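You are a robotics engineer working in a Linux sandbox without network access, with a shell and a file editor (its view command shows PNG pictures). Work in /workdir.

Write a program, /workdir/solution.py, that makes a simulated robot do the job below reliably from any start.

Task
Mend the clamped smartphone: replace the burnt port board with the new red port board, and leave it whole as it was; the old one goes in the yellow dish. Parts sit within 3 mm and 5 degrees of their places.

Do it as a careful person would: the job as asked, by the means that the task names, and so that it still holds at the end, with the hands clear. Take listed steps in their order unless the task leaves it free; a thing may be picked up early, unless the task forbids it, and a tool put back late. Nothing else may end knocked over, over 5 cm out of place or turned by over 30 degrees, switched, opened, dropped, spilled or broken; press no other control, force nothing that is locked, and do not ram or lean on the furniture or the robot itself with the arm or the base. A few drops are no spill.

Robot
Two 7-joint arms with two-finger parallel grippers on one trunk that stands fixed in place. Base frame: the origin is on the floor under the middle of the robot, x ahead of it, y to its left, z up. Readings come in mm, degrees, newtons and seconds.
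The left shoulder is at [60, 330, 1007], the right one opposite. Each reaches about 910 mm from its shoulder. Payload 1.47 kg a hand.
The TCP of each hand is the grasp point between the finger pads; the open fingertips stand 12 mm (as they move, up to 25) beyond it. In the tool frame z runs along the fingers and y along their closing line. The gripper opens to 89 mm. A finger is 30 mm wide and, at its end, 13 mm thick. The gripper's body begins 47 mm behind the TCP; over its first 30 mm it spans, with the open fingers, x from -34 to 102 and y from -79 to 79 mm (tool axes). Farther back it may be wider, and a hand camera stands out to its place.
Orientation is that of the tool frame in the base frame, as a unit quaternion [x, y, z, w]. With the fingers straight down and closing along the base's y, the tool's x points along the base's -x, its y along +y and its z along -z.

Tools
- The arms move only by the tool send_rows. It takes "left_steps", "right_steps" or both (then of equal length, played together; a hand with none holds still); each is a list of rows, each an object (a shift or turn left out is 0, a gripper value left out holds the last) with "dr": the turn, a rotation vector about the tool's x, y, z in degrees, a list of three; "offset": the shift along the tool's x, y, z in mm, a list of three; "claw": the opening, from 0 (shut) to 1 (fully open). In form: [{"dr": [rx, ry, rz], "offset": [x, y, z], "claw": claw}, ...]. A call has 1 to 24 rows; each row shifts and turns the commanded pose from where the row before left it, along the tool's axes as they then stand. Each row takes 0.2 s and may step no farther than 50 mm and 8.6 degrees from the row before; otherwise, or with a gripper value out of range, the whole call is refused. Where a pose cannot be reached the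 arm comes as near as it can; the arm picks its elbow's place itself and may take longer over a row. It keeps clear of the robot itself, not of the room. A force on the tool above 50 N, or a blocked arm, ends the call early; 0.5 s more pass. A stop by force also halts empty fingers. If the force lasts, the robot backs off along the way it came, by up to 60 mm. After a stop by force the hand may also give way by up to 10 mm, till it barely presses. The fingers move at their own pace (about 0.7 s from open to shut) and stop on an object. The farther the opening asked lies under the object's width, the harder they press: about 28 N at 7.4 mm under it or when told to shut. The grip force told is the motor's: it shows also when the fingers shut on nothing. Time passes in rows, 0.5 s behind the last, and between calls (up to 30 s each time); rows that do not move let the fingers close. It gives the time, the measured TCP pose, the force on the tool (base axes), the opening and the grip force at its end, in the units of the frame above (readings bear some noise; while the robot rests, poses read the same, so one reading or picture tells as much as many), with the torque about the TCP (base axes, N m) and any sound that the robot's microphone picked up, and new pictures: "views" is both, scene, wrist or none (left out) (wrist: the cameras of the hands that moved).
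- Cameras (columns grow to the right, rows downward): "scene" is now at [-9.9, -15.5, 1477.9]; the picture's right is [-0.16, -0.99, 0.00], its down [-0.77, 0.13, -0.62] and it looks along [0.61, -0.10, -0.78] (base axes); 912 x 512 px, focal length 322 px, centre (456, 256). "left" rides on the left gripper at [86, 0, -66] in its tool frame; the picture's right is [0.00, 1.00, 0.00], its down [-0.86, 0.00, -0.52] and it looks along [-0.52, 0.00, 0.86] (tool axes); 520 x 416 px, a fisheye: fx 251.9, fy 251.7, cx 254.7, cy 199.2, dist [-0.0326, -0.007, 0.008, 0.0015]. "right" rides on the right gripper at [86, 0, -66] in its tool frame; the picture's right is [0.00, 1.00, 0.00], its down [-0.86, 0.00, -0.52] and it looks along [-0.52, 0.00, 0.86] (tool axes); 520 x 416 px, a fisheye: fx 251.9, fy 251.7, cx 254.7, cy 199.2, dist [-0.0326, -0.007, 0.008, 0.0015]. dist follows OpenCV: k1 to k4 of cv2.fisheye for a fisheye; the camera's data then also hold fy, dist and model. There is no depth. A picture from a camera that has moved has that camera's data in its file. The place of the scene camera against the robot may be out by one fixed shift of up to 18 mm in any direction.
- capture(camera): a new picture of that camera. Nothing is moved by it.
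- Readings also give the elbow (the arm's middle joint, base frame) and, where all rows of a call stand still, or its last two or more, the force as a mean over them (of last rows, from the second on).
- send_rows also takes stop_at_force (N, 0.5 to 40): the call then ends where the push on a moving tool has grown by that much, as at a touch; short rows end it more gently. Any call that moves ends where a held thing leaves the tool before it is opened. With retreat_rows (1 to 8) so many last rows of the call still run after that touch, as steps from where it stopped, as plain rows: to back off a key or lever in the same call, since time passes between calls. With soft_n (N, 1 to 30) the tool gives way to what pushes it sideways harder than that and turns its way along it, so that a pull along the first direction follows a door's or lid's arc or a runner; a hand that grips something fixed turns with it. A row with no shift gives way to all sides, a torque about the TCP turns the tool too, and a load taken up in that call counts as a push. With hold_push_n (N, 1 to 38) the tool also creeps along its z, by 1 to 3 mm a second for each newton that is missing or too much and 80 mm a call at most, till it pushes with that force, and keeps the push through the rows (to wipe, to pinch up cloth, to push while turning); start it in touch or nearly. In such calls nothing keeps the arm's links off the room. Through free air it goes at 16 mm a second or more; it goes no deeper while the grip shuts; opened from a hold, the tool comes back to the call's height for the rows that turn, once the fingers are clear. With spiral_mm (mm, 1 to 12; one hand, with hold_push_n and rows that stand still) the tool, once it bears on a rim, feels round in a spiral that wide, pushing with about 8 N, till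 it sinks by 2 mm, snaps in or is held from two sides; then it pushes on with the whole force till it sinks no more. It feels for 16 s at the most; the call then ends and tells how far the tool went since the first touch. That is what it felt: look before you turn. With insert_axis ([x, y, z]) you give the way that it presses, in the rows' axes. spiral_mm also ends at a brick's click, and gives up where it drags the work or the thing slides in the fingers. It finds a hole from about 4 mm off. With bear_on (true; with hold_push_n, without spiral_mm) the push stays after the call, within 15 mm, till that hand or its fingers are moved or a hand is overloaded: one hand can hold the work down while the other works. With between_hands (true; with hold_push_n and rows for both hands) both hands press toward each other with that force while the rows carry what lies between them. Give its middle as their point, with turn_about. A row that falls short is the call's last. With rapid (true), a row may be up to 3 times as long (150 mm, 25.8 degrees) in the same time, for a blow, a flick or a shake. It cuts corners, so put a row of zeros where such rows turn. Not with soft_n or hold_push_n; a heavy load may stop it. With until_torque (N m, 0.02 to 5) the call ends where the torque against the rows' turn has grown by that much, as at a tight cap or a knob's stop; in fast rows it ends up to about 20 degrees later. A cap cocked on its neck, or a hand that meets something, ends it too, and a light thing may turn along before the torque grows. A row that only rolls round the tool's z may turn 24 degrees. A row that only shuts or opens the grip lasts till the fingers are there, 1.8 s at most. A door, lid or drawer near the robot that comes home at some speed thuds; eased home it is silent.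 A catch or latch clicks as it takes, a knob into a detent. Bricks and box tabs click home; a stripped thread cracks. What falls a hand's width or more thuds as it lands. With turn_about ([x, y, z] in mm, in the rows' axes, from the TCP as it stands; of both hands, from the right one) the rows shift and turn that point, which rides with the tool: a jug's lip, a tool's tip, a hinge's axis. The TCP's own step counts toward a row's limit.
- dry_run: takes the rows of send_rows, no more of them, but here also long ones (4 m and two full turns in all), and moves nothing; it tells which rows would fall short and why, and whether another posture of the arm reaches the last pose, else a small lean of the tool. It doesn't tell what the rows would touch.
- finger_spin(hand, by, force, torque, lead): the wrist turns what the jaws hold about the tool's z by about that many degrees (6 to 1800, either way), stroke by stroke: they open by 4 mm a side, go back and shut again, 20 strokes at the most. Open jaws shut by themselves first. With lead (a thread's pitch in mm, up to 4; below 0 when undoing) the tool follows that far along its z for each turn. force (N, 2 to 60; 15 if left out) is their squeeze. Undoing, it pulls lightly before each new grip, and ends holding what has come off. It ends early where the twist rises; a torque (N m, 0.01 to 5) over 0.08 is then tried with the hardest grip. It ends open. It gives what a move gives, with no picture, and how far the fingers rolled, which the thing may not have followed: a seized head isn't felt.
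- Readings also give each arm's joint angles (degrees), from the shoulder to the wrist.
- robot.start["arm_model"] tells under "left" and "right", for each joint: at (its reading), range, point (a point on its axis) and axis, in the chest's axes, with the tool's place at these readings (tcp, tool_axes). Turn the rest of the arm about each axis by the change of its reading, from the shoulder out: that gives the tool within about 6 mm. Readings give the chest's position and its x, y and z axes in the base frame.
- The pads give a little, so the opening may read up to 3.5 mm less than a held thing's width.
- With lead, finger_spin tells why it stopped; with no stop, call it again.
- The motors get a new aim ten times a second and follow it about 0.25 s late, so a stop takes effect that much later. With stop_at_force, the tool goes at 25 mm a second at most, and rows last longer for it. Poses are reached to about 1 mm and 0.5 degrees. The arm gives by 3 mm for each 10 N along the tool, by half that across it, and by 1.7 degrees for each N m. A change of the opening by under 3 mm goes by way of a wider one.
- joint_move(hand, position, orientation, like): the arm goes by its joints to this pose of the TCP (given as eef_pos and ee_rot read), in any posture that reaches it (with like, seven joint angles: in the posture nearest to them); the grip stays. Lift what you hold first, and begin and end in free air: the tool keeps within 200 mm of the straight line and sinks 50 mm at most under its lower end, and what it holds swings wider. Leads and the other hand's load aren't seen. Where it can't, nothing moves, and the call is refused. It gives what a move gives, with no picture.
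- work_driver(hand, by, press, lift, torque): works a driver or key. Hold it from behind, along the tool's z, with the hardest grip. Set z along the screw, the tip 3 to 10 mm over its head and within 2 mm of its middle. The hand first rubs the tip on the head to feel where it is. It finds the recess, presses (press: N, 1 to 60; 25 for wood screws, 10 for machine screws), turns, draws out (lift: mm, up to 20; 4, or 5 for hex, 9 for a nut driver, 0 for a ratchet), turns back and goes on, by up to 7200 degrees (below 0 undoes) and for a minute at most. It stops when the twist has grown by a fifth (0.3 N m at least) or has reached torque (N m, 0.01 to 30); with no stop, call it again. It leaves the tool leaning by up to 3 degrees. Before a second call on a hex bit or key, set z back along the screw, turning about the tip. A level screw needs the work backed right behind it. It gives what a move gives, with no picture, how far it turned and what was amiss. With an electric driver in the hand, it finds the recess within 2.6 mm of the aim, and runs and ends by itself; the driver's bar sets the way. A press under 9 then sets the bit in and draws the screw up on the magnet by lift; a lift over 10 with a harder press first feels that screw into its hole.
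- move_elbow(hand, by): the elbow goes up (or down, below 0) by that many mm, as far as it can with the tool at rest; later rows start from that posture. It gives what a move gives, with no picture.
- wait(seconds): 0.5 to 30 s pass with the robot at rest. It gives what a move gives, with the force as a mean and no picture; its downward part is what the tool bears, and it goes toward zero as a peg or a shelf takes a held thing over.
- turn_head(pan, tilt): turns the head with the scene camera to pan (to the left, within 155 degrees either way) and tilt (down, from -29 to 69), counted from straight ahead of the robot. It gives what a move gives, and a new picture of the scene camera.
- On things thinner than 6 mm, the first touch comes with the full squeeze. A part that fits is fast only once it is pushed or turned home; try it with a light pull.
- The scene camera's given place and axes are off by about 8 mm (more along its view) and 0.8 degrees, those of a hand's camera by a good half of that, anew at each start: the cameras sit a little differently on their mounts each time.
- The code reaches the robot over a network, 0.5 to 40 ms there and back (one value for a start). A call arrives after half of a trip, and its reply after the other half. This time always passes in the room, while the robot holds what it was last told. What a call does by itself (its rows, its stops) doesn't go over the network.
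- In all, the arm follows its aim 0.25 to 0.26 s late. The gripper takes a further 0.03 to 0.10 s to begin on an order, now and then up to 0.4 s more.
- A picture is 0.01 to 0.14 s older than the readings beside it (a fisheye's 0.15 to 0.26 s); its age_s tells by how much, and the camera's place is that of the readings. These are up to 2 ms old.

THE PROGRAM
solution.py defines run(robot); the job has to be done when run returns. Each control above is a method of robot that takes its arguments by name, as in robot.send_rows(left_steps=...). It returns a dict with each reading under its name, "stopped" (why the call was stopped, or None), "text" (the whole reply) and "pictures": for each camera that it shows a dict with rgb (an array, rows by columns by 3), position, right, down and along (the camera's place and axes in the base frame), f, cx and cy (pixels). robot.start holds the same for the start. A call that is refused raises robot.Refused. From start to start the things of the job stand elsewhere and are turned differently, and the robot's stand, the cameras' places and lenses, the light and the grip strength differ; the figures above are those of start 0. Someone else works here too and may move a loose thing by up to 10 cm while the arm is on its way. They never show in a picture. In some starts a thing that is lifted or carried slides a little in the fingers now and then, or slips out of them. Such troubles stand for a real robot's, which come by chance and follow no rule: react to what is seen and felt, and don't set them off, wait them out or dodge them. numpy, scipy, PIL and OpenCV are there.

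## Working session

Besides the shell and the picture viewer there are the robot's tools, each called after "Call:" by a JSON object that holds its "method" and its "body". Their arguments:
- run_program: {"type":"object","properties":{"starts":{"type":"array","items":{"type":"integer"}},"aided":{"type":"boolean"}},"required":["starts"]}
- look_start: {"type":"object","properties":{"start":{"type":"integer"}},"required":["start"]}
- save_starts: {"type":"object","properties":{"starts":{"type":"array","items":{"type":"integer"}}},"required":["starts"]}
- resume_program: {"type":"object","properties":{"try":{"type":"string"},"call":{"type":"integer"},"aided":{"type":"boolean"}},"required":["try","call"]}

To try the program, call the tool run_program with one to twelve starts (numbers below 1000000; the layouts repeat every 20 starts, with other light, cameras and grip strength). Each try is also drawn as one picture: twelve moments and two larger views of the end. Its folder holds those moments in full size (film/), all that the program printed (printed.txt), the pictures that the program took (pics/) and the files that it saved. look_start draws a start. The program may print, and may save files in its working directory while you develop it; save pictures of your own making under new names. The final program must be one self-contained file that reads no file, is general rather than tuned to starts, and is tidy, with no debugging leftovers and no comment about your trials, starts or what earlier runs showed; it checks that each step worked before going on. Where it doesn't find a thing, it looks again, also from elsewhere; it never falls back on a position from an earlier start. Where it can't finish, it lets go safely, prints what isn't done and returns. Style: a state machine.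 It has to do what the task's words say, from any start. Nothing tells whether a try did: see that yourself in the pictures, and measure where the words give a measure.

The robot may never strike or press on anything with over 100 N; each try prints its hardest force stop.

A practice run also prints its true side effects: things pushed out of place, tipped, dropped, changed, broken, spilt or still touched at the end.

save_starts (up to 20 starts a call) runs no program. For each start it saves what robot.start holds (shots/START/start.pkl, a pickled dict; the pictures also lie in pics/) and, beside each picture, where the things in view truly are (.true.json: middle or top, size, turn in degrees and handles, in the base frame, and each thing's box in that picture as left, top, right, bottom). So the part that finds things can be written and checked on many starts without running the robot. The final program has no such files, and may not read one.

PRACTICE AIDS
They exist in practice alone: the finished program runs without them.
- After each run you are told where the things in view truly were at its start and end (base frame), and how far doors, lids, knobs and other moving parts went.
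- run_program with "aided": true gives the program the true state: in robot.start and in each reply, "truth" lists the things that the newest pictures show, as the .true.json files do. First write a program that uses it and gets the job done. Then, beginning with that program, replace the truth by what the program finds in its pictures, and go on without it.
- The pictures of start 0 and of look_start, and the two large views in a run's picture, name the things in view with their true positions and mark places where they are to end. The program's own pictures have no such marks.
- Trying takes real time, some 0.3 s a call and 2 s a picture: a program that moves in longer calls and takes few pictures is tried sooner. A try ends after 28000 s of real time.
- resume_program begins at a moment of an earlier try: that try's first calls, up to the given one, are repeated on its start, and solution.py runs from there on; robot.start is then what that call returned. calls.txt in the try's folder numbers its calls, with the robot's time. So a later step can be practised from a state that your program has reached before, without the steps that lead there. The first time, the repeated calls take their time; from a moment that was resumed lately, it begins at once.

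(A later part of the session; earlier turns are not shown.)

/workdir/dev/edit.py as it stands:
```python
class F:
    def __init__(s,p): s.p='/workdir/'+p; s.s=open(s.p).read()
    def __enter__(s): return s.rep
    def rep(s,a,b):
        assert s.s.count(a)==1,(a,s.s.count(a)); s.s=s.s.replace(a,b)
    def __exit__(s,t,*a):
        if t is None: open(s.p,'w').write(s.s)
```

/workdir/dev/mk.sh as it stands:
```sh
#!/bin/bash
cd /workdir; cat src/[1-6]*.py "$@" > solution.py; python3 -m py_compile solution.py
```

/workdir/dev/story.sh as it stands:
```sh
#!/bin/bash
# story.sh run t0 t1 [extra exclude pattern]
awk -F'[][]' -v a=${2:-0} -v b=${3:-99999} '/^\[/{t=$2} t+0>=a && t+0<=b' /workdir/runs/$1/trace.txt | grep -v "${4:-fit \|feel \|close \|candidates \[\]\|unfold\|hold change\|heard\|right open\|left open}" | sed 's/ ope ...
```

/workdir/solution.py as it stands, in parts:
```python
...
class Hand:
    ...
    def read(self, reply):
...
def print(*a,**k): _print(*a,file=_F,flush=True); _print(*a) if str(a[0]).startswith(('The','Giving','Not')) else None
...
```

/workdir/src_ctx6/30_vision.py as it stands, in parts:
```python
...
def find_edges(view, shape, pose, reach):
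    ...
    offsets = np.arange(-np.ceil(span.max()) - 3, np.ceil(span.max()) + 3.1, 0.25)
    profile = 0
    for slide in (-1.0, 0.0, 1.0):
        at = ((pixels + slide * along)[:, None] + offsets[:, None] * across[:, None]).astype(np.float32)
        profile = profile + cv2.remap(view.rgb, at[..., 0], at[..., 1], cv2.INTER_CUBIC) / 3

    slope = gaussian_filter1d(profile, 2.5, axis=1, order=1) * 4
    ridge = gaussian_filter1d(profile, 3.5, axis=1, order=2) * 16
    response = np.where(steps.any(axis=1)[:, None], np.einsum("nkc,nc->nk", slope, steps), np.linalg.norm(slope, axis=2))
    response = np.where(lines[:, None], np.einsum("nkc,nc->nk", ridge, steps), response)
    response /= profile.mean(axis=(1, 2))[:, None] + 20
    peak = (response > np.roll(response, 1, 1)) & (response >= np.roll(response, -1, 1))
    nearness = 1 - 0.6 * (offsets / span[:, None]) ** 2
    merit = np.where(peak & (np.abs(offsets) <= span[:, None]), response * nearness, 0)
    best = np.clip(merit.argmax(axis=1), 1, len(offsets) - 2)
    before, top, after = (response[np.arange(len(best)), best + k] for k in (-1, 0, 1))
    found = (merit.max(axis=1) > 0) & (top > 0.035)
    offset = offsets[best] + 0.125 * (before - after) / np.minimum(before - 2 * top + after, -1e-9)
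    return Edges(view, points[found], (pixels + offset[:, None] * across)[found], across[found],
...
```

Call:
{"method": "run_program", "body": {"starts": [112,113,114,115,116,117,118,119,120,121,124,125], "aided": true}}

```text
start 112: the program ran to its end; ended at 424 s after 342 calls; force stops 0; side effects: none; picture: runs/043_start112/film.png
truly, at the start (base frame, mm): red port board middle [604.0, -25.0, 794.0], turned -47.0 degrees; back shell middle [530.0, 78.0, 807.0], turned -45.0 degrees; yellow dish top [686.0, -99.0, 784.0], turned -45.0 degrees; felt cleaning pad middle [622.0, 255.0, 788.0]; board rest middle [604.0, -25.0, 786.0], turned -47.0 degrees; yellow dish middle [686.0, -99.0, 791.0], turned -45.0 degrees; white parts tray middle [728.0, 163.0, 790.0], turned -45.0 degrees
truly, at the end (base frame, mm): back shell middle [530.0, 78.0, 807.0], turned -45.0 degrees; burnt port board middle [687.0, -99.0, 786.0], turned -33.0 degrees; yellow dish top [686.0, -98.0, 784.0], turned -45.0 degrees; board rest middle [604.0, -25.0, 786.0], turned -47.0 degrees; felt cleaning pad middle [622.0, 255.0, 788.0]; white parts tray middle [728.0, 163.0, 790.0], turned -45.0 degrees; yellow dish middle [686.0, -98.0, 791.0], turned -45.0 degrees; precision screwdriver middle [867.0, 82.0, 788.0], turned 39.0 degrees; charging board middle [880.0, -23.0, 788.0], turned -37.0 degrees; fitted battery middle [912.0, 19.0, 788.0], turned -37.0 degrees; red scrap tray middle [834.0, 297.0, 800.0], turned -45.0 degrees; open phone middle [919.0, 29.0, 787.0], turned -37.0 degrees
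truly, parts that move: tweezer leg turns from 0 (shut) to 4 (open) degrees: -0 at the start, -0 to -0 on the way, -0 at the end; left brown drawer slides from 0 (shut) to 340 (open) mm: 0 at the start, 0 to 0 on the way, 0 at the end
The battery left the fingers.
The phone is mended and the burnt board lies in the dish.

start 113: the program ran to its end; ended at 429 s after 330 calls; force stops 0; side effects: none; picture: runs/043_start113/film.png
truly, at the start (base frame, mm): red port board middle [626.0, 66.0, 794.0], turned -62.0 degrees; back shell middle [530.0, 149.0, 807.0], turned -45.0 degrees; yellow dish top [686.0, -28.0, 784.0], turned -45.0 degrees; board rest middle [626.0, 66.0, 786.0], turned -62.0 degrees; yellow dish middle [686.0, -28.0, 791.0], turned -45.0 degrees; felt cleaning pad middle [622.0, 326.0, 788.0]; white parts tray middle [728.0, 234.0, 790.0], turned -45.0 degrees
truly, at the end (base frame, mm): back shell middle [530.0, 149.0, 807.0], turned -45.0 degrees; burnt port board middle [687.0, -27.0, 786.0], turned -28.0 degrees; yellow dish top [686.0, -28.0, 784.0], turned -45.0 degrees; board rest middle [626.0, 66.0, 786.0], turned -62.0 degrees; white parts tray middle [728.0, 234.0, 790.0], turned -45.0 degrees; yellow dish middle [686.0, -28.0, 791.0], turned -45.0 degrees; felt cleaning pad middle [622.0, 326.0, 788.0]; steel tweezers middle [804.0, 187.0, 784.0], turned 50.0 degrees; tweezer leg middle [791.0, 177.0, 784.0], turned to -0.0 degrees (shut 0.0, open 4.0); precision screwdriver middle [867.0, 153.0, 788.0], turned 39.0 degrees; charging board middle [880.0, 48.0, 788.0], turned -37.0 degrees; fitted battery middle [912.0, 90.0, 788.0], turned -37.0 degrees; open phone middle [919.0, 99.0, 787.0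], turned -37.0 degrees; red scrap tray middle [834.0, 368.0, 800.0], turned -45.0 degrees; rubber work mat middle [958.0, 68.0, 781.0], turned -45.0 degrees
truly, parts that move: tweezer leg turns from 0 (shut) to 4 (open) degrees: -0 at the start, -0 to -0 on the way, -0 at the end
The phone is mended and the burnt board lies in the dish.

start 114: the program ran to its end; ended at 427 s after 330 calls; force stops 0; side effects: none; picture: runs/043_start114/film.png
truly, at the start (base frame, mm): red port board middle [548.0, -67.0, 794.0], turned -77.0 degrees; back shell middle [495.0, 43.0, 807.0], turned -45.0 degrees; yellow dish top [651.0, -134.0, 784.0], turned -45.0 degrees; board rest middle [548.0, -67.0, 786.0], turned -77.0 degrees; felt cleaning pad middle [587.0, 220.0, 788.0]; yellow dish middle [651.0, -134.0, 791.0], turned -45.0 degrees; white parts tray middle [693.0, 128.0, 790.0], turned -45.0 degrees
truly, at the end (base frame, mm): back shell middle [495.0, 43.0, 807.0], turned -45.0 degrees; burnt port board middle [653.0, -133.0, 786.0], turned -36.0 degrees; yellow dish top [651.0, -134.0, 784.0], turned -45.0 degrees; board rest middle [548.0, -67.0, 786.0], turned -77.0 degrees; yellow dish middle [651.0, -134.0, 791.0], turned -45.0 degrees; white parts tray middle [693.0, 128.0, 790.0], turned -45.0 degrees; felt cleaning pad middle [587.0, 220.0, 788.0]; tweezer leg middle [756.0, 71.0, 784.0], turned to -0.0 degrees (shut 0.0, open 4.0); precision screwdriver middle [831.0, 47.0, 788.0], turned 39.0 degrees; charging board middle [845.0, -59.0, 788.0], turned -37.0 degrees; fitted battery middle [877.0, -16.0, 788.0], turned -37.0 degrees; red scrap tray middle [799.0, 262.0, 800.0], turned -45.0 degrees; open phone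 middle [884.0, -7.0, 787.0], turned -37.0 degrees
truly, parts that move: tweezer leg turns from 0 (shut) to 4 (open) degrees: -0 at the start, -0 to -0 on the way, -0 at the end; left brown drawer slides from 0 (shut) to 340 (open) mm: 0 at the start, 0 to 0 on the way, 0 at the end
The phone is mended and the burnt board lies in the dish.

start 115: the program ran to its end; ended at 497 s after 384 calls; force stops 0; side effects: none; picture: runs/043_start115/film.png
truly, at the start (base frame, mm): red port board middle [646.0, 41.0, 794.0], turned -23.0 degrees; back shell middle [566.0, 113.0, 807.0], turned -45.0 degrees; yellow dish top [721.0, -63.0, 784.0], turned -45.0 degrees; felt cleaning pad middle [657.0, 290.0, 788.0]; board rest middle [646.0, 41.0, 786.0], turned -23.0 degrees; yellow dish middle [721.0, -63.0, 791.0], turned -45.0 degrees; white parts tray middle [764.0, 198.0, 790.0], turned -45.0 degrees
truly, at the end (base frame, mm): back shell middle [566.0, 113.0, 807.0], turned -45.0 degrees; burnt port board middle [721.0, -64.0, 786.0], turned -29.0 degrees; yellow dish top [721.0, -63.0, 784.0], turned -45.0 degrees; board rest middle [646.0, 41.0, 786.0], turned -23.0 degrees; felt cleaning pad middle [657.0, 290.0, 788.0]; white parts tray middle [764.0, 198.0, 790.0], turned -45.0 degrees; yellow dish middle [721.0, -63.0, 791.0], turned -45.0 degrees; steel tweezers middle [839.0, 151.0, 784.0], turned 50.0 degrees; tweezer leg middle [826.0, 142.0, 784.0], turned to -0.0 degrees (shut 0.0, open 4.0); precision screwdriver middle [902.0, 118.0, 788.0], turned 39.0 degrees; charging board middle [916.0, 12.0, 788.0], turned -37.0 degrees; red scrap tray middle [870.0, 333.0, 800.0], turned -45.0 degrees; fitted battery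 middle [948.0, 55.0, 788.0], turned -37.0 degrees; open phone middle [955.0, 64.0, 787.0], turned -37.0 degrees
truly, parts that move: tweezer leg turns from 0 (shut) to 4 (open) degrees: -0 at the start, -0 to -0 on the way, -0 at the end; left brown drawer slides from 0 (shut) to 340 (open) mm: 0 at the start, 0 to 0 on the way, 0 at the end
The burnt port board left the fingers.
The phone is mended and the burnt board lies in the dish.

start 116: the program ran to its end; ended at 508 s after 399 calls; force stops 0; side effects: none; picture: runs/043_start116/film.png
truly, at the start (base frame, mm): red port board middle [553.0, -11.0, 794.0], turned -40.0 degrees; back shell middle [495.0, 113.0, 807.0], turned -45.0 degrees; yellow dish top [651.0, -64.0, 784.0], turned -45.0 degrees; felt cleaning pad middle [587.0, 290.0, 788.0]; board rest middle [553.0, -11.0, 786.0], turned -40.0 degrees; white parts tray middle [693.0, 198.0, 790.0], turned -45.0 degrees; steel tweezers middle [768.0, 151.0, 784.0], turned 50.0 degrees; tweezer leg middle [756.0, 141.0, 784.0], turned to -0.0 degrees (shut 0.0, open 4.0); yellow dish middle [651.0, -64.0, 791.0], turned -45.0 degrees
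truly, at the end (base frame, mm): back shell middle [495.0, 113.0, 807.0], turned -45.0 degrees; burnt port board middle [650.0, -63.0, 786.0], turned -32.0 degrees; yellow dish top [651.0, -64.0, 784.0], turned -45.0 degrees; board rest middle [553.0, -11.0, 786.0], turned -40.0 degrees; yellow dish middle [651.0, -64.0, 791.0], turned -45.0 degrees; white parts tray middle [693.0, 198.0, 790.0], turned -45.0 degrees; felt cleaning pad middle [587.0, 290.0, 788.0]; precision screwdriver middle [831.0, 117.0, 788.0], turned 39.0 degrees; charging board middle [845.0, 12.0, 788.0], turned -37.0 degrees; fitted battery middle [877.0, 54.0, 788.0], turned -37.0 degrees; open phone middle [884.0, 64.0, 787.0], turned -37.0 degrees; red scrap tray middle [799.0, 332.0, 800.0], turned -45.0 degrees; rubber work mat middle [923.0, 32.0, 781.0], turned -45.0 degrees
truly, parts that move: tweezer leg turns from 0 (shut) to 4 (open) degrees: -0 at the start, -0 to -0 on the way, -0 at the end
The back shell left the fingers.
The phone is mended and the burnt board lies in the dish.

start 117: the program ran to its end; ended at 448 s after 348 calls; force stops 0; side effects: none; picture: runs/043_start117/film.png
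truly, at the start (base frame, mm): red port board middle [511.0, -30.0, 794.0], turned -40.0 degrees; back shell middle [460.0, 78.0, 807.0], turned -45.0 degrees; yellow dish top [615.0, -99.0, 784.0], turned -45.0 degrees; felt cleaning pad middle [551.0, 255.0, 788.0]; board rest middle [511.0, -30.0, 786.0], turned -40.0 degrees; yellow dish middle [615.0, -99.0, 791.0], turned -45.0 degrees; white parts tray middle [658.0, 163.0, 790.0], turned -45.0 degrees; tweezer leg middle [720.0, 106.0, 784.0], turned to -0.0 degrees (shut 0.0, open 4.0); steel tweezers middle [733.0, 116.0, 784.0], turned 50.0 degrees
truly, at the end (base frame, mm): back shell middle [460.0, 78.0, 807.0], turned -45.0 degrees; burnt port board middle [618.0, -99.0, 786.0], turned -36.0 degrees; yellow dish top [615.0, -99.0, 784.0], turned -45.0 degrees; board rest middle [511.0, -30.0, 786.0], turned -40.0 degrees; yellow dish middle [615.0, -99.0, 791.0], turned -45.0 degrees; white parts tray middle [658.0, 163.0, 790.0], turned -45.0 degrees; felt cleaning pad middle [551.0, 255.0, 788.0]; precision screwdriver middle [796.0, 82.0, 788.0], turned 39.0 degrees; charging board middle [810.0, -23.0, 788.0], turned -37.0 degrees; fitted battery middle [842.0, 19.0, 788.0], turned -37.0 degrees; open phone middle [849.0, 29.0, 787.0], turned -37.0 degrees; red scrap tray middle [764.0, 297.0, 800.0], turned -45.0 degrees; rubber work mat middle [887.0, -3.0, 781.0], turned -45.0 degrees
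truly, parts that move: tweezer leg turns from 0 (shut) to 4 (open) degrees: -0 at the start, -0 to -0 on the way, -0 at the end; left brown drawer slides from 0 (shut) to 340 (open) mm: 0 at the start, 0 to 0 on the way, 0 at the end
The phone is mended and the burnt board lies in the dish.

start 118: the program ran to its end; ended at 432 s after 332 calls; force stops 0; side effects: none; picture: runs/043_start118/film.png
truly, at the start (base frame, mm): red port board middle [640.0, 3.0, 794.0], turned -41.0 degrees; back shell middle [566.0, 113.0, 807.0], turned -45.0 degrees; yellow dish top [721.0, -63.0, 784.0], turned -45.0 degrees; felt cleaning pad middle [657.0, 290.0, 788.0]
truly, at the end (base frame, mm): back shell middle [566.0, 113.0, 807.0], turned -45.0 degrees; burnt port board middle [723.0, -62.0, 786.0], turned -29.0 degrees; yellow dish top [721.0, -63.0, 784.0], turned -45.0 degrees; board rest middle [640.0, 3.0, 786.0], turned -41.0 degrees; felt cleaning pad middle [657.0, 290.0, 788.0]; white parts tray middle [764.0, 198.0, 790.0], turned -45.0 degrees; yellow dish middle [721.0, -63.0, 791.0], turned -45.0 degrees; tweezer leg middle [826.0, 142.0, 784.0], turned to -0.0 degrees (shut 0.0, open 4.0); precision screwdriver middle [902.0, 118.0, 788.0], turned 39.0 degrees; charging board middle [916.0, 12.0, 788.0], turned -37.0 degrees; red scrap tray middle [870.0, 333.0, 800.0], turned -45.0 degrees; fitted battery middle [948.0, 55.0, 788.0], turned -37.0 degrees; open phone middle [955.0, 64.0, 787.0], turned -37.0 degrees
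truly, parts that move: tweezer leg turns from 0 (shut) to 4 (open) degrees: -0 at the start, -0 to -0 on the way, -0 at the end; left brown drawer slides from 0 (shut) to 340 (open) mm: 0 at the start, 0 to 0 on the way, 0 at the end
The back shell left the fingers.
The phone is mended and the burnt board lies in the dish.

start 119: the program ran to its end; ended at 480 s after 393 calls; force stops 0; side effects: none; picture: runs/043_start119/film.png
truly, at the start (base frame, mm): red port board middle [508.0, -2.0, 794.0], turned -63.0 degrees; back shell middle [460.0, 78.0, 807.0], turned -45.0 degrees; yellow dish top [615.0, -99.0, 784.0], turned -45.0 degrees; board rest middle [508.0, -2.0, 786.0], turned -63.0 degrees; yellow dish middle [615.0, -99.0, 791.0], turned -45.0 degrees; felt cleaning pad middle [552.0, 255.0, 788.0]; white parts tray middle [658.0, 163.0, 790.0], turned -45.0 degrees; steel tweezers middle [733.0, 116.0, 784.0], turned 50.0 degrees; tweezer leg middle [720.0, 106.0, 784.0], turned to -0.0 degrees (shut 0.0, open 4.0); charging board middle [810.0, -23.0, 788.0], turned -37.0 degrees
truly, at the end (base frame, mm): back shell middle [460.0, 78.0, 807.0], turned -45.0 degrees; burnt port board middle [615.0, -99.0, 786.0], turned -36.0 degrees; yellow dish top [615.0, -100.0, 784.0], turned -45.0 degrees; board rest middle [508.0, -2.0, 786.0], turned -63.0 degrees; yellow dish middle [615.0, -100.0, 791.0], turned -45.0 degrees; white parts tray middle [658.0, 163.0, 790.0], turned -45.0 degrees; felt cleaning pad middle [552.0, 255.0, 788.0]; precision screwdriver middle [796.0, 82.0, 788.0], turned 39.0 degrees; charging board middle [810.0, -23.0, 788.0], turned -37.0 degrees; fitted battery middle [842.0, 19.0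, 788.0], turned -37.0 degrees; open phone middle [849.0, 28.0, 787.0], turned -37.0 degrees; red scrap tray middle [764.0, 297.0, 800.0], turned -45.0 degrees; rubber work mat middle [887.0, -4.0, 781.0], turned -45.0 degrees
truly, parts that move: tweezer leg turns from 0 (shut) to 4 (open) degrees: -0 at the start, -0 to -0 on the way, -0 at the end; left brown drawer slides from 0 (shut) to 340 (open) mm: 0 at the start, 0 to 0 on the way, 0 at the end
The back shell left the fingers.
The phone is mended and the burnt board lies in the dish.

start 120: the program ran to its end; ended at 442 s after 353 calls; force stops 0; side effects: none; picture: runs/043_start120/film.png
truly, at the start (base frame, mm): red port board middle [578.0, -41.0, 794.0], turned -26.0 degrees; back shell middle [495.0, 43.0, 807.0], turned -45.0 degrees; yellow dish top [651.0, -134.0, 784.0], turned -45.0 degrees; felt cleaning pad middle [587.0, 220.0, 788.0]; board rest middle [578.0, -41.0, 786.0], turned -26.0 degrees; yellow dish middle [651.0, -134.0, 791.0], turned -45.0 degrees
truly, at the end (base frame, mm): back shell middle [495.0, 43.0, 807.0], turned -45.0 degrees; burnt port board middle [652.0, -133.0, 786.0], turned -36.0 degrees; yellow dish top [650.0, -134.0, 784.0], turned -45.0 degrees; board rest middle [578.0, -41.0, 786.0], turned -26.0 degrees; white parts tray middle [693.0, 128.0, 790.0], turned -45.0 degrees; yellow dish middle [650.0, -134.0, 791.0], turned -45.0 degrees; felt cleaning pad middle [587.0, 220.0, 788.0]; precision screwdriver middle [831.0, 47.0, 788.0], turned 39.0 degrees; charging board middle [845.0, -59.0, 788.0], turned -37.0 degrees; fitted battery middle [877.0, -16.0, 788.0], turned -37.0 degrees; red scrap tray middle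 [799.0, 262.0, 800.0], turned -45.0 degrees; open phone middle [884.0, -7.0, 787.0], turned -37.0 degrees
truly, parts that move: tweezer leg turns from 0 (shut) to 4 (open) degrees: -0 at the start, -0 to -0 on the way, -0 at the end; left brown drawer slides from 0 (shut) to 340 (open) mm: 0 at the start, 0 to 0 on the way, 0 at the end
The phone is mended and the burnt board lies in the dish.

start 121: the program ran to its end; ended at 445 s after 349 calls; force stops 0; side effects: none; picture: runs/043_start121/film.png
truly, at the start (base frame, mm): red port board middle [711.0, 97.0, 794.0], turned -64.0 degrees; back shell middle [601.0, 149.0, 807.0], turned -45.0 degrees; yellow dish top [757.0, -28.0, 784.0], turned -45.0 degrees; felt cleaning pad middle [693.0, 326.0, 788.0]; board rest middle [711.0, 97.0, 786.0], turned -64.0 degrees; white parts tray middle [799.0, 234.0, 790.0], turned -45.0 degrees
truly, at the end (base frame, mm): back shell middle [601.0, 149.0, 807.0], turned -45.0 degrees; burnt port board middle [758.0, -26.0, 786.0], turned -25.0 degrees; yellow dish top [756.0, -28.0, 784.0], turned -45.0 degrees; board rest middle [711.0, 97.0, 786.0], turned -64.0 degrees; felt cleaning pad middle [693.0, 326.0, 788.0]; white parts tray middle [799.0, 234.0, 790.0], turned -45.0 degrees; yellow dish middle [756.0, -28.0, 791.0], turned -45.0 degrees; precision screwdriver middle [937.0, 153.0, 788.0], turned 39.0 degrees; charging board middle [951.0, 48.0, 788.0], turned -37.0 degrees; red scrap tray middle [905.0, 368.0, 800.0], turned -45.0 degrees; fitted battery middle [983.0, 90.0, 788.0], turned -37.0 degrees
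truly, parts that move: tweezer leg turns from 0 (shut) to 4 (open) degrees: -0 at the start, -0 to -0 on the way, -0 at the end; left brown drawer slides from 0 (shut) to 340 (open) mm: 0 at the start, 0 to 0 on the way, 0 at the end
The phone is mended and the burnt board lies in the dish.

start 124: the program ran to its end; ended at 518 s after 398 calls; force stops 0; side effects: none; picture: runs/043_start124/film.png
truly, at the start (base frame, mm): red port board middle [648.0, 29.0, 794.0], turned -36.0 degrees; back shell middle [601.0, 149.0, 807.0], turned -45.0 degrees; yellow dish top [757.0, -28.0, 784.0], turned -45.0 degrees; felt cleaning pad middle [693.0, 326.0, 788.0]; board rest middle [648.0, 29.0, 786.0], turned -36.0 degrees
truly, at the end (base frame, mm): back shell middle [601.0, 149.0, 807.0], turned -45.0 degrees; burnt port board middle [758.0, -27.0, 786.0], turned -25.0 degrees; yellow dish top [756.0, -28.0, 784.0], turned -45.0 degrees; board rest middle [648.0, 29.0, 786.0], turned -36.0 degrees; felt cleaning pad middle [693.0, 326.0, 788.0]; white parts tray middle [799.0, 234.0, 790.0], turned -45.0 degrees; yellow dish middle [756.0, -28.0, 791.0], turned -45.0 degrees; tweezer leg middle [862.0, 177.0, 784.0], turned to -0.0 degrees (shut 0.0, open 4.0); precision screwdriver middle [937.0, 153.0, 788.0], turned 39.0 degrees; charging board middle [951.0, 48.0, 788.0], turned -37.0 degrees; red scrap tray middle [905.0, 368.0, 800.0], turned -45.0 degrees; fitted battery middle [983.0, 90.0, 788.0], turned -37.0 degrees
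truly, parts that move: tweezer leg turns from 0 (shut) to 4 (open) degrees: -0 at the start, -0 to -0 on the way, -0 at the end; left brown drawer slides from 0 (shut) to 340 (open) mm: 0 at the start, 0 to 0 on the way, 0 at the end
The speaker left the fingers.
The phone is mended and the burnt board lies in the dish.

start 125: the program ran to its end; ended at 443 s after 348 calls; force stops 0; side effects: none; picture: runs/043_start125/film.png
truly, at the start (base frame, mm): red port board middle [580.0, -6.0, 794.0], turned -27.0 degrees; back shell middle [495.0, 43.0, 807.0], turned -45.0 degrees; yellow dish top [651.0, -134.0, 784.0], turned -45.0 degrees; felt cleaning pad middle [587.0, 220.0, 788.0]; board rest middle [580.0, -6.0, 786.0], turned -27.0 degrees; yellow dish middle [651.0, -134.0, 791.0], turned -45.0 degrees; white parts tray middle [693.0, 128.0, 790.0], turned -45.0 degrees
truly, at the end (base frame, mm): back shell middle [495.0, 43.0, 807.0], turned -45.0 degrees; burnt port board middle [651.0, -133.0, 786.0], turned -36.0 degrees; yellow dish top [650.0, -134.0, 784.0], turned -45.0 degrees; board rest middle [580.0, -6.0, 786.0], turned -27.0 degrees; yellow dish middle [650.0, -134.0, 791.0], turned -45.0 degrees; white parts tray middle [693.0, 128.0, 790.0], turned -45.0 degrees; felt cleaning pad middle [587.0, 220.0, 788.0]; tweezer leg middle [756.0, 71.0, 784.0], turned to -0.0 degrees (shut 0.0, open 4.0); precision screwdriver middle [831.0, 47.0, 788.0], turned 39.0 degrees; charging board middle [845.0, -59.0, 788.0], turned -37.0 degrees; fitted battery middle [877.0, -16.0, 788.0], turned -37.0 degrees; red scrap tray middle [799.0, 262.0, 800.0], turned -45.0 degrees; open phone middle [884.0, -7.0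, 787.0], turned -37.0 degrees
truly, parts that move: tweezer leg turns from 0 (shut) to 4 (open) degrees: -0 at the start, -0 to -0 on the way, -0 at the end; left brown drawer slides from 0 (shut) to 340 (open) mm: 0 at the start, 0 to 0 on the way, 0 at the end
The phone is mended and the burnt board lies in the dish.
```

```bash
cd /workdir; for s in 112 113 114 115 116 117 118 119 120 121 124 125; do f=runs/043_start$s/trace.txt; echo "$s: pops $(grep -o '\bpop\b' <(grep heard $f) | wc -l) snaps $(grep -o '\bsnap\b' <(grep heard $f) | wc -l) press $(grep -c 'PRESS .* -> NEXT' $f) rescue $(grep -c 'RESCUE .* ->' $f) drag $(grep -c 'DRAG .* ->' $f) ins $(grep -c '] INSERT' $f) touches $(grep -c 'feel insert' $f) maxelbow $(grep ELBOW $f | sort -k4 -n -r | head -1 | awk '{print $4}') other: $(grep heard $f | grep -v 'pop\|snap' | cut -c1-60| tr '\n' ' ')"; done; for s in 112 115 116 118 119 124; do echo == $s; grep -B5 -A4 "^The .* left" runs/043_start$s/trace.txt | grep -v "fit \|ELBOW" | sed 's/  */ /g; s/; the commanded pose is now the measured one//' | cut -c1-125; done
```

```text
112: pops 5 snaps 5 press 5 rescue 0 drag 0 ins 5 touches 8 maxelbow 36 other: 
113: pops 7 snaps 7 press 5 rescue 0 drag 0 ins 5 touches 9 maxelbow  other: 
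114: pops 5 snaps 5 press 5 rescue 0 drag 0 ins 5 touches 6 maxelbow 49 other: 
115: pops 5 snaps 5 press 5 rescue 0 drag 0 ins 5 touches 7 maxelbow  other: 
116: pops 5 snaps 5 press 5 rescue 0 drag 0 ins 5 touches 10 maxelbow 169 other: 
117: pops 7 snaps 7 press 5 rescue 0 drag 0 ins 5 touches 6 maxelbow 181 other: 
118: pops 5 snaps 5 press 5 rescue 0 drag 0 ins 5 touches 5 maxelbow  other: 
119: pops 5 snaps 5 press 5 rescue 0 drag 0 ins 5 touches 7 maxelbow 84 other: 
120: pops 5 snaps 5 press 5 rescue 0 drag 0 ins 5 touches 7 maxelbow 72 other: 
121: pops 5 snaps 5 press 5 rescue 0 drag 0 ins 5 touches 7 maxelbow  other: 
124: pops 5 snaps 5 press 5 rescue 0 drag 0 ins 7 touches 10 maxelbow  other: 
125: pops 5 snaps 5 press 5 rescue 0 drag 0 ins 5 touches 6 maxelbow 76 other: 
== 112
[127] feel lower_beside 2.5 False tips [-0.52 -7.42 24.8 ] part w 52.3
[130] close 36.0 w 46.1 gf 26.8 tip 1.8 fz 0.3
[131] heard: pop
[131] GRIP battery -> PARK (-0.2,-6.9,23.4;0.1) pop open 3 
The battery left the fingers.
[142] FIND battery -> NEXT (-109.2,-12.0,0.0;-1.9) pop open 3 q [96. 9.]
== 115
[211] feel lower_to_board 1.5 True tips [ -5.56 -49.38 24.6 ] part w 19.6
[213] heard: pop
[213] close 15.0 w 16.1 gf 4.0 tip 0.84 fz 2.6
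[214] STOP stopped in row 3 (left hand): the held thing left the tool f [-0.3 -0.2 0.1] w 14.3
The burnt port board left the fingers.
== 116
[450] feel lower_beside 2.5 False tips [-211.01 85.07 2.81] part w 66.7
[458] close 50.0 w 60.0 gf 26.0 tip 1.61 fz 0.0
[460] GRIP back shell -> INSERT (-211.6,85.1,0.0;0.3) open 1 
[462] STOP stopped in row 11 (left hand): the held thing left the tool f [ 0. 0.4 -0.1] w 50.2
The back shell left the fingers.
[467] candidates ['(-167.4,35.8,-0.1;43.2)'] pic 72
== 118
[379] feel lower_beside 2.5 False tips [-203.07 84.97 3.04] part w 66.4
[380] close 50.0 w 59.7 gf 27.0 tip 1.35 fz 0.3
[381] GRIP back shell -> INSERT (-203.6,84.8,0.0;0.6) open 1 
[389] TRUE back shell [-6. -2. 29.] 0 9
The back shell left the fingers.
[393] candidates ['(-5.4,-2.0,25.8;-0.2 t9.0)'] pic 67
[398] FIND back shell -> GRIP (-5.5,-2.2,25.7;-0.4 t8.7) open 1 q [46. 24.]
== 119
[63] feel lower_beside 2.5 False tips [-0.49 -0.15 25.31] part w 67.1
[72] close 50.0 w 59.8 gf 24.4 tip 1.68 fz 0.6
[73] heard: pop
[73] GRIP back shell -> PARK (-0.1,-0.1,22.6;-0.1) pop open 1 
[80] STOP stopped in row 6 (left hand): the held thing left the tool f [-0.1 0.9 -0.1] w 50.3
The back shell left the fingers.
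[86] candidates ['(-146.1,29.6,-0.1;73.2 t0.6)'] pic 15
== 124
[158] feel lower_beside 2.5 False tips [ 0.6 -49.31 26.32] part w 60.1
[163] close 43.0 w 53.1 gf 25.7 tip 1.53 fz 0.6
[164] heard: pop
[164] GRIP speaker -> PARK (0.2,-48.9,23.4;-0.3) pop open 4 
[165] STOP stopped in row 2 (left hand): the held thing left the tool f [-0.5 0.6 1.4] w 42.9
The speaker left the fingers.
[169] candidates ['(-5.7,-44.1,23.0;1.5)'] pic 30
```

```bash
cd /workdir; for s in 113 117; do echo == $s; grep "heard\|GRIP \|INSERT \|PRESS \|feel insert\|feel press" runs/043_start$s/trace.txt | grep -v "FIND .* ->" | sed 's/  */ /g; s/ port board//; s/ open [0-9].*//' | cut -c1-110 | awk '/DISCARD/{p=1} p' | head -32; done; echo == 124;  dev/story.sh 043_start124 290 470 'fit \|ELBOW\|close\|lower' | head -30
```

```text
== 113
[197] GRIP burnt -> DISCARD (-0.5,-49.4,23.4;-0.1) pop
[237] GRIP red -> INSERT (126.4,8.5,12.0;-16.9)
[245] feel insert 2.0 True tips [ -5.25 -48.56 24.04] part (-0.5,-49.2,26.0;-0.3 t0.1) w 17.2
[246] INSERT red -> FIND (-0.5,-49.2,26.0;-0.3 t0.1)
[256] heard: snap
[256] feel press 3.0 True tips [ -0.02 -49.15 26.2 ] part w 0.2
[257] PRESS red -> NEXT (-0.6,-49.3,24.9;-0.1) snap
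[274] GRIP speaker -> INSERT (-108.9,-72.3,0.0;-0.3)
[281] heard: snap
[281] feel insert 2.0 True tips [ -0.09 -48.2 25. ] part (-0.8,-49.0,23.5;-0.2) w 52.9
[282] heard: pop
[283] INSERT speaker -> FIND (-0.8,-49.0,23.5;-0.2) pop
[293] heard: snap
[293] feel press 3.0 True tips [ -0.18 -48.48 27.71] part w 0.0
[294] PRESS speaker -> NEXT (-0.4,-48.3,23.4;-1.0) snap
[313] GRIP battery -> INSERT (-109.9,-9.9,0.0;0.3)
[321] feel insert 2.0 True tips [ 0.35 -7.32 25.78] part (-0.2,-6.9,24.3;-0.1 t0.1) w 45.9
[324] feel insert 2.0 True tips [-0.07 -7.18 26.08] part (-0.6,-6.8,24.6;-0.1 t0.1) w 45.9
[327] feel insert 2.0 True tips [ 0.43 -7.49 25.08] part (-0.1,-7.1,23.6;0.2 t0.1) w 45.9
[330] feel insert 2.0 True tips [ 0.32 -7.41 25.88] part (-0.2,-7.0,24.4;0.2 t0.1) w 45.9
[335] heard: snap
[335] feel insert 2.0 True tips [ 0.09 -7.27 24.88] part (-0.6,-6.8,23.4;-0.3 t0.2) w 45.9
[337] INSERT battery -> FIND (-0.6,-6.8,23.4;-0.3 t0.2) snap
[346] feel press 3.0 True tips [-0.18 -7.32 28.4 ] part w 0.2
[347] PRESS battery -> NEXT (-0.1,-7.0,23.4;-0.6) snap
[366] GRIP aerial frame -> INSERT (-109.8,61.9,0.0;0.2)
[374] heard: snap
[374] feel insert 2.0 True tips [ 0.26 41.25 25.14] part (-0.3,40.8,23.8;0.0) w 52.5
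[375] heard: pop
[376] INSERT aerial frame -> FIND (-0.3,40.8,23.8;0.0) pop
[385] heard: snap
[385] feel press 3.0 True tips [-0.24 41.19 29.21] part w 0.0
== 117
[197] GRIP burnt -> DISCARD (-0.7,-49.6,23.4;-0.1) pop
[235] GRIP red -> INSERT (112.6,-41.1,12.0;4.2)
[243] feel insert 2.0 True tips [ -4.57 -49.91 24.24] part (0.1,-49.7,25.9;0.1 t0.3) w 16.9
[246] feel insert 2.0 True tips [ -5.63 -49.83 23.94] part (-1.0,-49.6,25.6;0.1 t0.3) w 16.9
[248] INSERT red -> FIND (-1.0,-49.6,25.6;0.1 t0.3)
[256] heard: snap
[256] feel press 3.0 True tips [ -0.95 -49.96 26.4 ] part w 0.0
[257] PRESS red -> NEXT (-0.5,-49.3,24.6;0.3) snap
[276] GRIP speaker -> INSERT (-107.5,-71.7,0.0;-0.2)
[284] heard: snap
[284] feel insert 2.0 True tips [ -0.55 -48.66 24.96] part (-0.5,-48.8,23.6;-0.5) w 52.7
[285] INSERT speaker -> FIND (-0.5,-48.8,23.6;-0.5) snap
[295] feel press 3.0 True tips [ -0.4 -48.09 27.69] part w 0.3
[296] PRESS speaker -> NEXT (-0.6,-48.4,23.4;-0.1) snap
[318] GRIP battery -> INSERT (-107.7,-10.7,0.0;-0.0)
[325] heard: snap
[325] feel insert 2.0 True tips [-0.52 -6.89 25.1 ] part (-0.5,-7.4,23.6;0.2 t0.2) w 46.1
[326] heard: pop
[327] INSERT battery -> FIND (-0.5,-7.4,23.6;0.2 t0.2) pop
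[335] heard: snap
[335] feel press 3.0 True tips [-0.45 -7.24 28.4 ] part w 0.1
[336] PRESS battery -> NEXT (-0.4,-6.6,24.9;0.2) snap
[351] GRIP aerial frame -> INSERT (-111.8,61.7,0.0;-0.4)
[359] heard: snap
[359] feel insert 2.0 True tips [-0.07 40.44 25.13] part (0.2,40.5,23.7;0.5) w 53.1
[360] heard: pop
[360] INSERT aerial frame -> FIND (0.2,40.5,23.7;0.5) pop
[370] heard: snap
[370] feel press 3.0 True tips [ 0.8 40.91 29.1 ] part w 0.0
[371] PRESS aerial frame -> NEXT (-0.4,41.4,23.4;0.2) snap
[390] GRIP back shell -> PARK (-212.3,86.1,0.0;0.3)
[414] GRIP back shell -> INSERT (-211.7,85.9,0.0;0.1)
== 124
[297] GRIP speaker -> INSERT (-114.0,-74.5,0.0;0.2) 
[302] hold change [-0.29 0.33 -0. 0. -0. -0.04] True
[305] heard: snap
[305] feel insert 2.0 True tips [ 0.05 -49.08 25.03] part (-0.2,-48.9,23.7;-0.4 t0.2) w 53.1
[307] INSERT speaker -> FIND (-0.2,-48.9,23.7;-0.4 t0.2) snap
[312] FIND speaker -> PRESS (-0.1,-48.8,23.4;-0.2) snap
[316] feel press 3.0 True tips [ 0.26 -48.64 27.58] part w 0.3
[317] PRESS speaker -> NEXT (-0.1,-48.8,23.4;-0.2) snap
[323] FIND battery -> GRIP (-109.6,-10.2,0.0;0.1) 
[335] GRIP battery -> INSERT (-109.4,-10.1,0.0;-0.0) 
[340] hold change [-0.66 0.42 0. -0. -0. -0.65] True
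[343] heard: snap
[343] feel insert 2.0 True tips [ 0.1 -7.83 25.08] part (-0.1,-7.4,23.4;-0.0) w 46.0
[345] INSERT battery -> FIND (-0.1,-7.4,23.4;-0.0) snap
[350] FIND battery -> PRESS (-0.0,-7.2,23.4;0.1) snap
[354] feel press 3.0 True tips [ 0.21 -8.09 28.4 ] part w 0.0
[355] PRESS battery -> NEXT (-0.0,-7.2,23.4;0.1) snap
[361] FIND aerial -> GRIP (-109.2,61.7,0.0;0.6) 
[372] GRIP aerial -> INSERT (-108.9,61.8,0.0;0.5) 
[377] hold change [-0.34 -2.17 0. -0. -0. -0.18] False
[377] INSERT aerial -> PARK (-108.9,61.8,0.0;0.5) 
[383] feel park 2.0 True tips [-109.82 64.51 4.16] part (-110.2,62.5,3.0;0.2 t0.4) w 52.7
[384] TRUE aerial [-110. 65. 3.] 0 0
[385] PARK aerial -> FIND (-110.2,62.5,3.0;0.2 t0.4) 
[391] FIND aerial -> GRIP (-110.1,64.6,0.0;0.3) 
[400] GRIP aerial -> INSERT (-109.8,64.6,0.0;0.1) 
[405] hold change [-0.51 0.03 -0. 0. 0. 0.05] True
[408] feel insert 2.0 True tips [-0.69 39.95 26.34] part (-0.7,40.3,24.9;-0.2 t0.1) w 52.6
[411] heard: snap
[411] feel insert 2.0 True tips [ 0.04 40.6 24.84] part (-0.0,40.9,23.3;-0.3 t0.1) w 53.2
```

```bash
cd /workdir; rm -rf src_ctx6; cp -r src src_ctx6; dev/mk.sh; python3 - <<'EOF'
import re,ast,collections
s=open('solution.py').read(); t=ast.parse(s)
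names=set()
for n in ast.walk(t):
    if isinstance(n,(ast.FunctionDef,ast.ClassDef)): names.add(n.name); 
    if isinstance(n,ast.FunctionDef): names|={a.arg for a in n.args.args}
    if isinstance(n,ast.Name) and isinstance(n.ctx,ast.Store): names.add(n.id)
    if isinstance(n,ast.Attribute) and isinstance(n.ctx,ast.Store): names.add(n.attr)
    if isinstance(n,ast.alias): names.add(n.asname or n.name)
print([k for k in sorted(names) if len(re.findall(r'\b'+k+r'\b',s))<2])
print('lines',s.count('\n'),'long',[i+1 for i,l in enumerate(s.splitlines()) if len(l)>120])
print([ (i+1,l) for i,l in enumerate(s.splitlines()) if '#' in l and '-----' not in l])
for i,l in enumerate(s.splitlines()):
    if l.startswith('# ---'): print(i+1,repr(s.splitlines()[i-2]),repr(s.splitlines()[i-1]),l[-25:])
EOF
python3 -m pyflakes solution.py 2>&1 | head; grep -n "truth\|open(" solution.py
```

```text
['__matmul__', '__post_init__']
lines 1544 long [352]
[]
22 '' '' ---------------- geometry
90 '' '' ----- how the things look
237 '' '' ------------------ seeing
512 '' '' ------------------ moving
693 '' '' ------- what stands where
934 '        if abs(spare.p[2] - self.height - POST_SIZE[2]) < 2.0 and spare.tilt < 6.0:' '            self.rest = spare.levelled().at_height(self.height)' ------ looking for things
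1125 '                yield from self.candidates(view, part, place, 130.0)' '' ----------------- the job
python3.13: No module named pyflakes
```

```bash
cd /workdir; printf '\n\n' >> src/52_bench.py; printf '\n' >> src/55_scout.py; cat > /tmp/e.py <<'EOF'
exec(open('dev/edit.py').read())
with F('src/30_vision.py') as rep:
    rep("""    response = np.where(steps.any(axis=1)[:, None], np.einsum("nkc,nc->nk", slope, steps), np.linalg.norm(slope, axis=2))
""","""    response = np.where(steps.any(axis=1)[:, None], np.einsum("nkc,nc->nk", slope, steps),
                        np.linalg.norm(slope, axis=2))
""")
EOF
python3 /tmp/e.py; dev/mk.sh; grep -n -B3 "^# ---" solution.py | grep -v "^[0-9]*-$" | cut -c1-90; tail -4 solution.py; cp solution.py final_v1.py
```

```text
19-UP = np.array([0.0, 0.0, 1.0])
22:# ---------------------------------------------------------------- geometry
--
87-        return float(np.degrees(np.arccos(np.clip(abs(self.R[2, 2]), 0.0, 1.0))))
90:# ---------------------------------------------------------------- how the things look
--
234-    for patch in SHELL.patches))
237:# ---------------------------------------------------------------- seeing
--
510-    return mount, phone, float(support)
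513:# ---------------------------------------------------------------- moving
--
691-        return View(self.reply["pictures"][self.side], self.opening, self.mount)
694:# ---------------------------------------------------------------- what stands where
--
934-            self.rest = spare.levelled().at_height(self.height)
937:# ---------------------------------------------------------------- looking for things
--
1126-                yield from self.candidates(view, part, place, 130.0)
1129:# ---------------------------------------------------------------- the job


def run(robot):
    Mender(robot).run()
```

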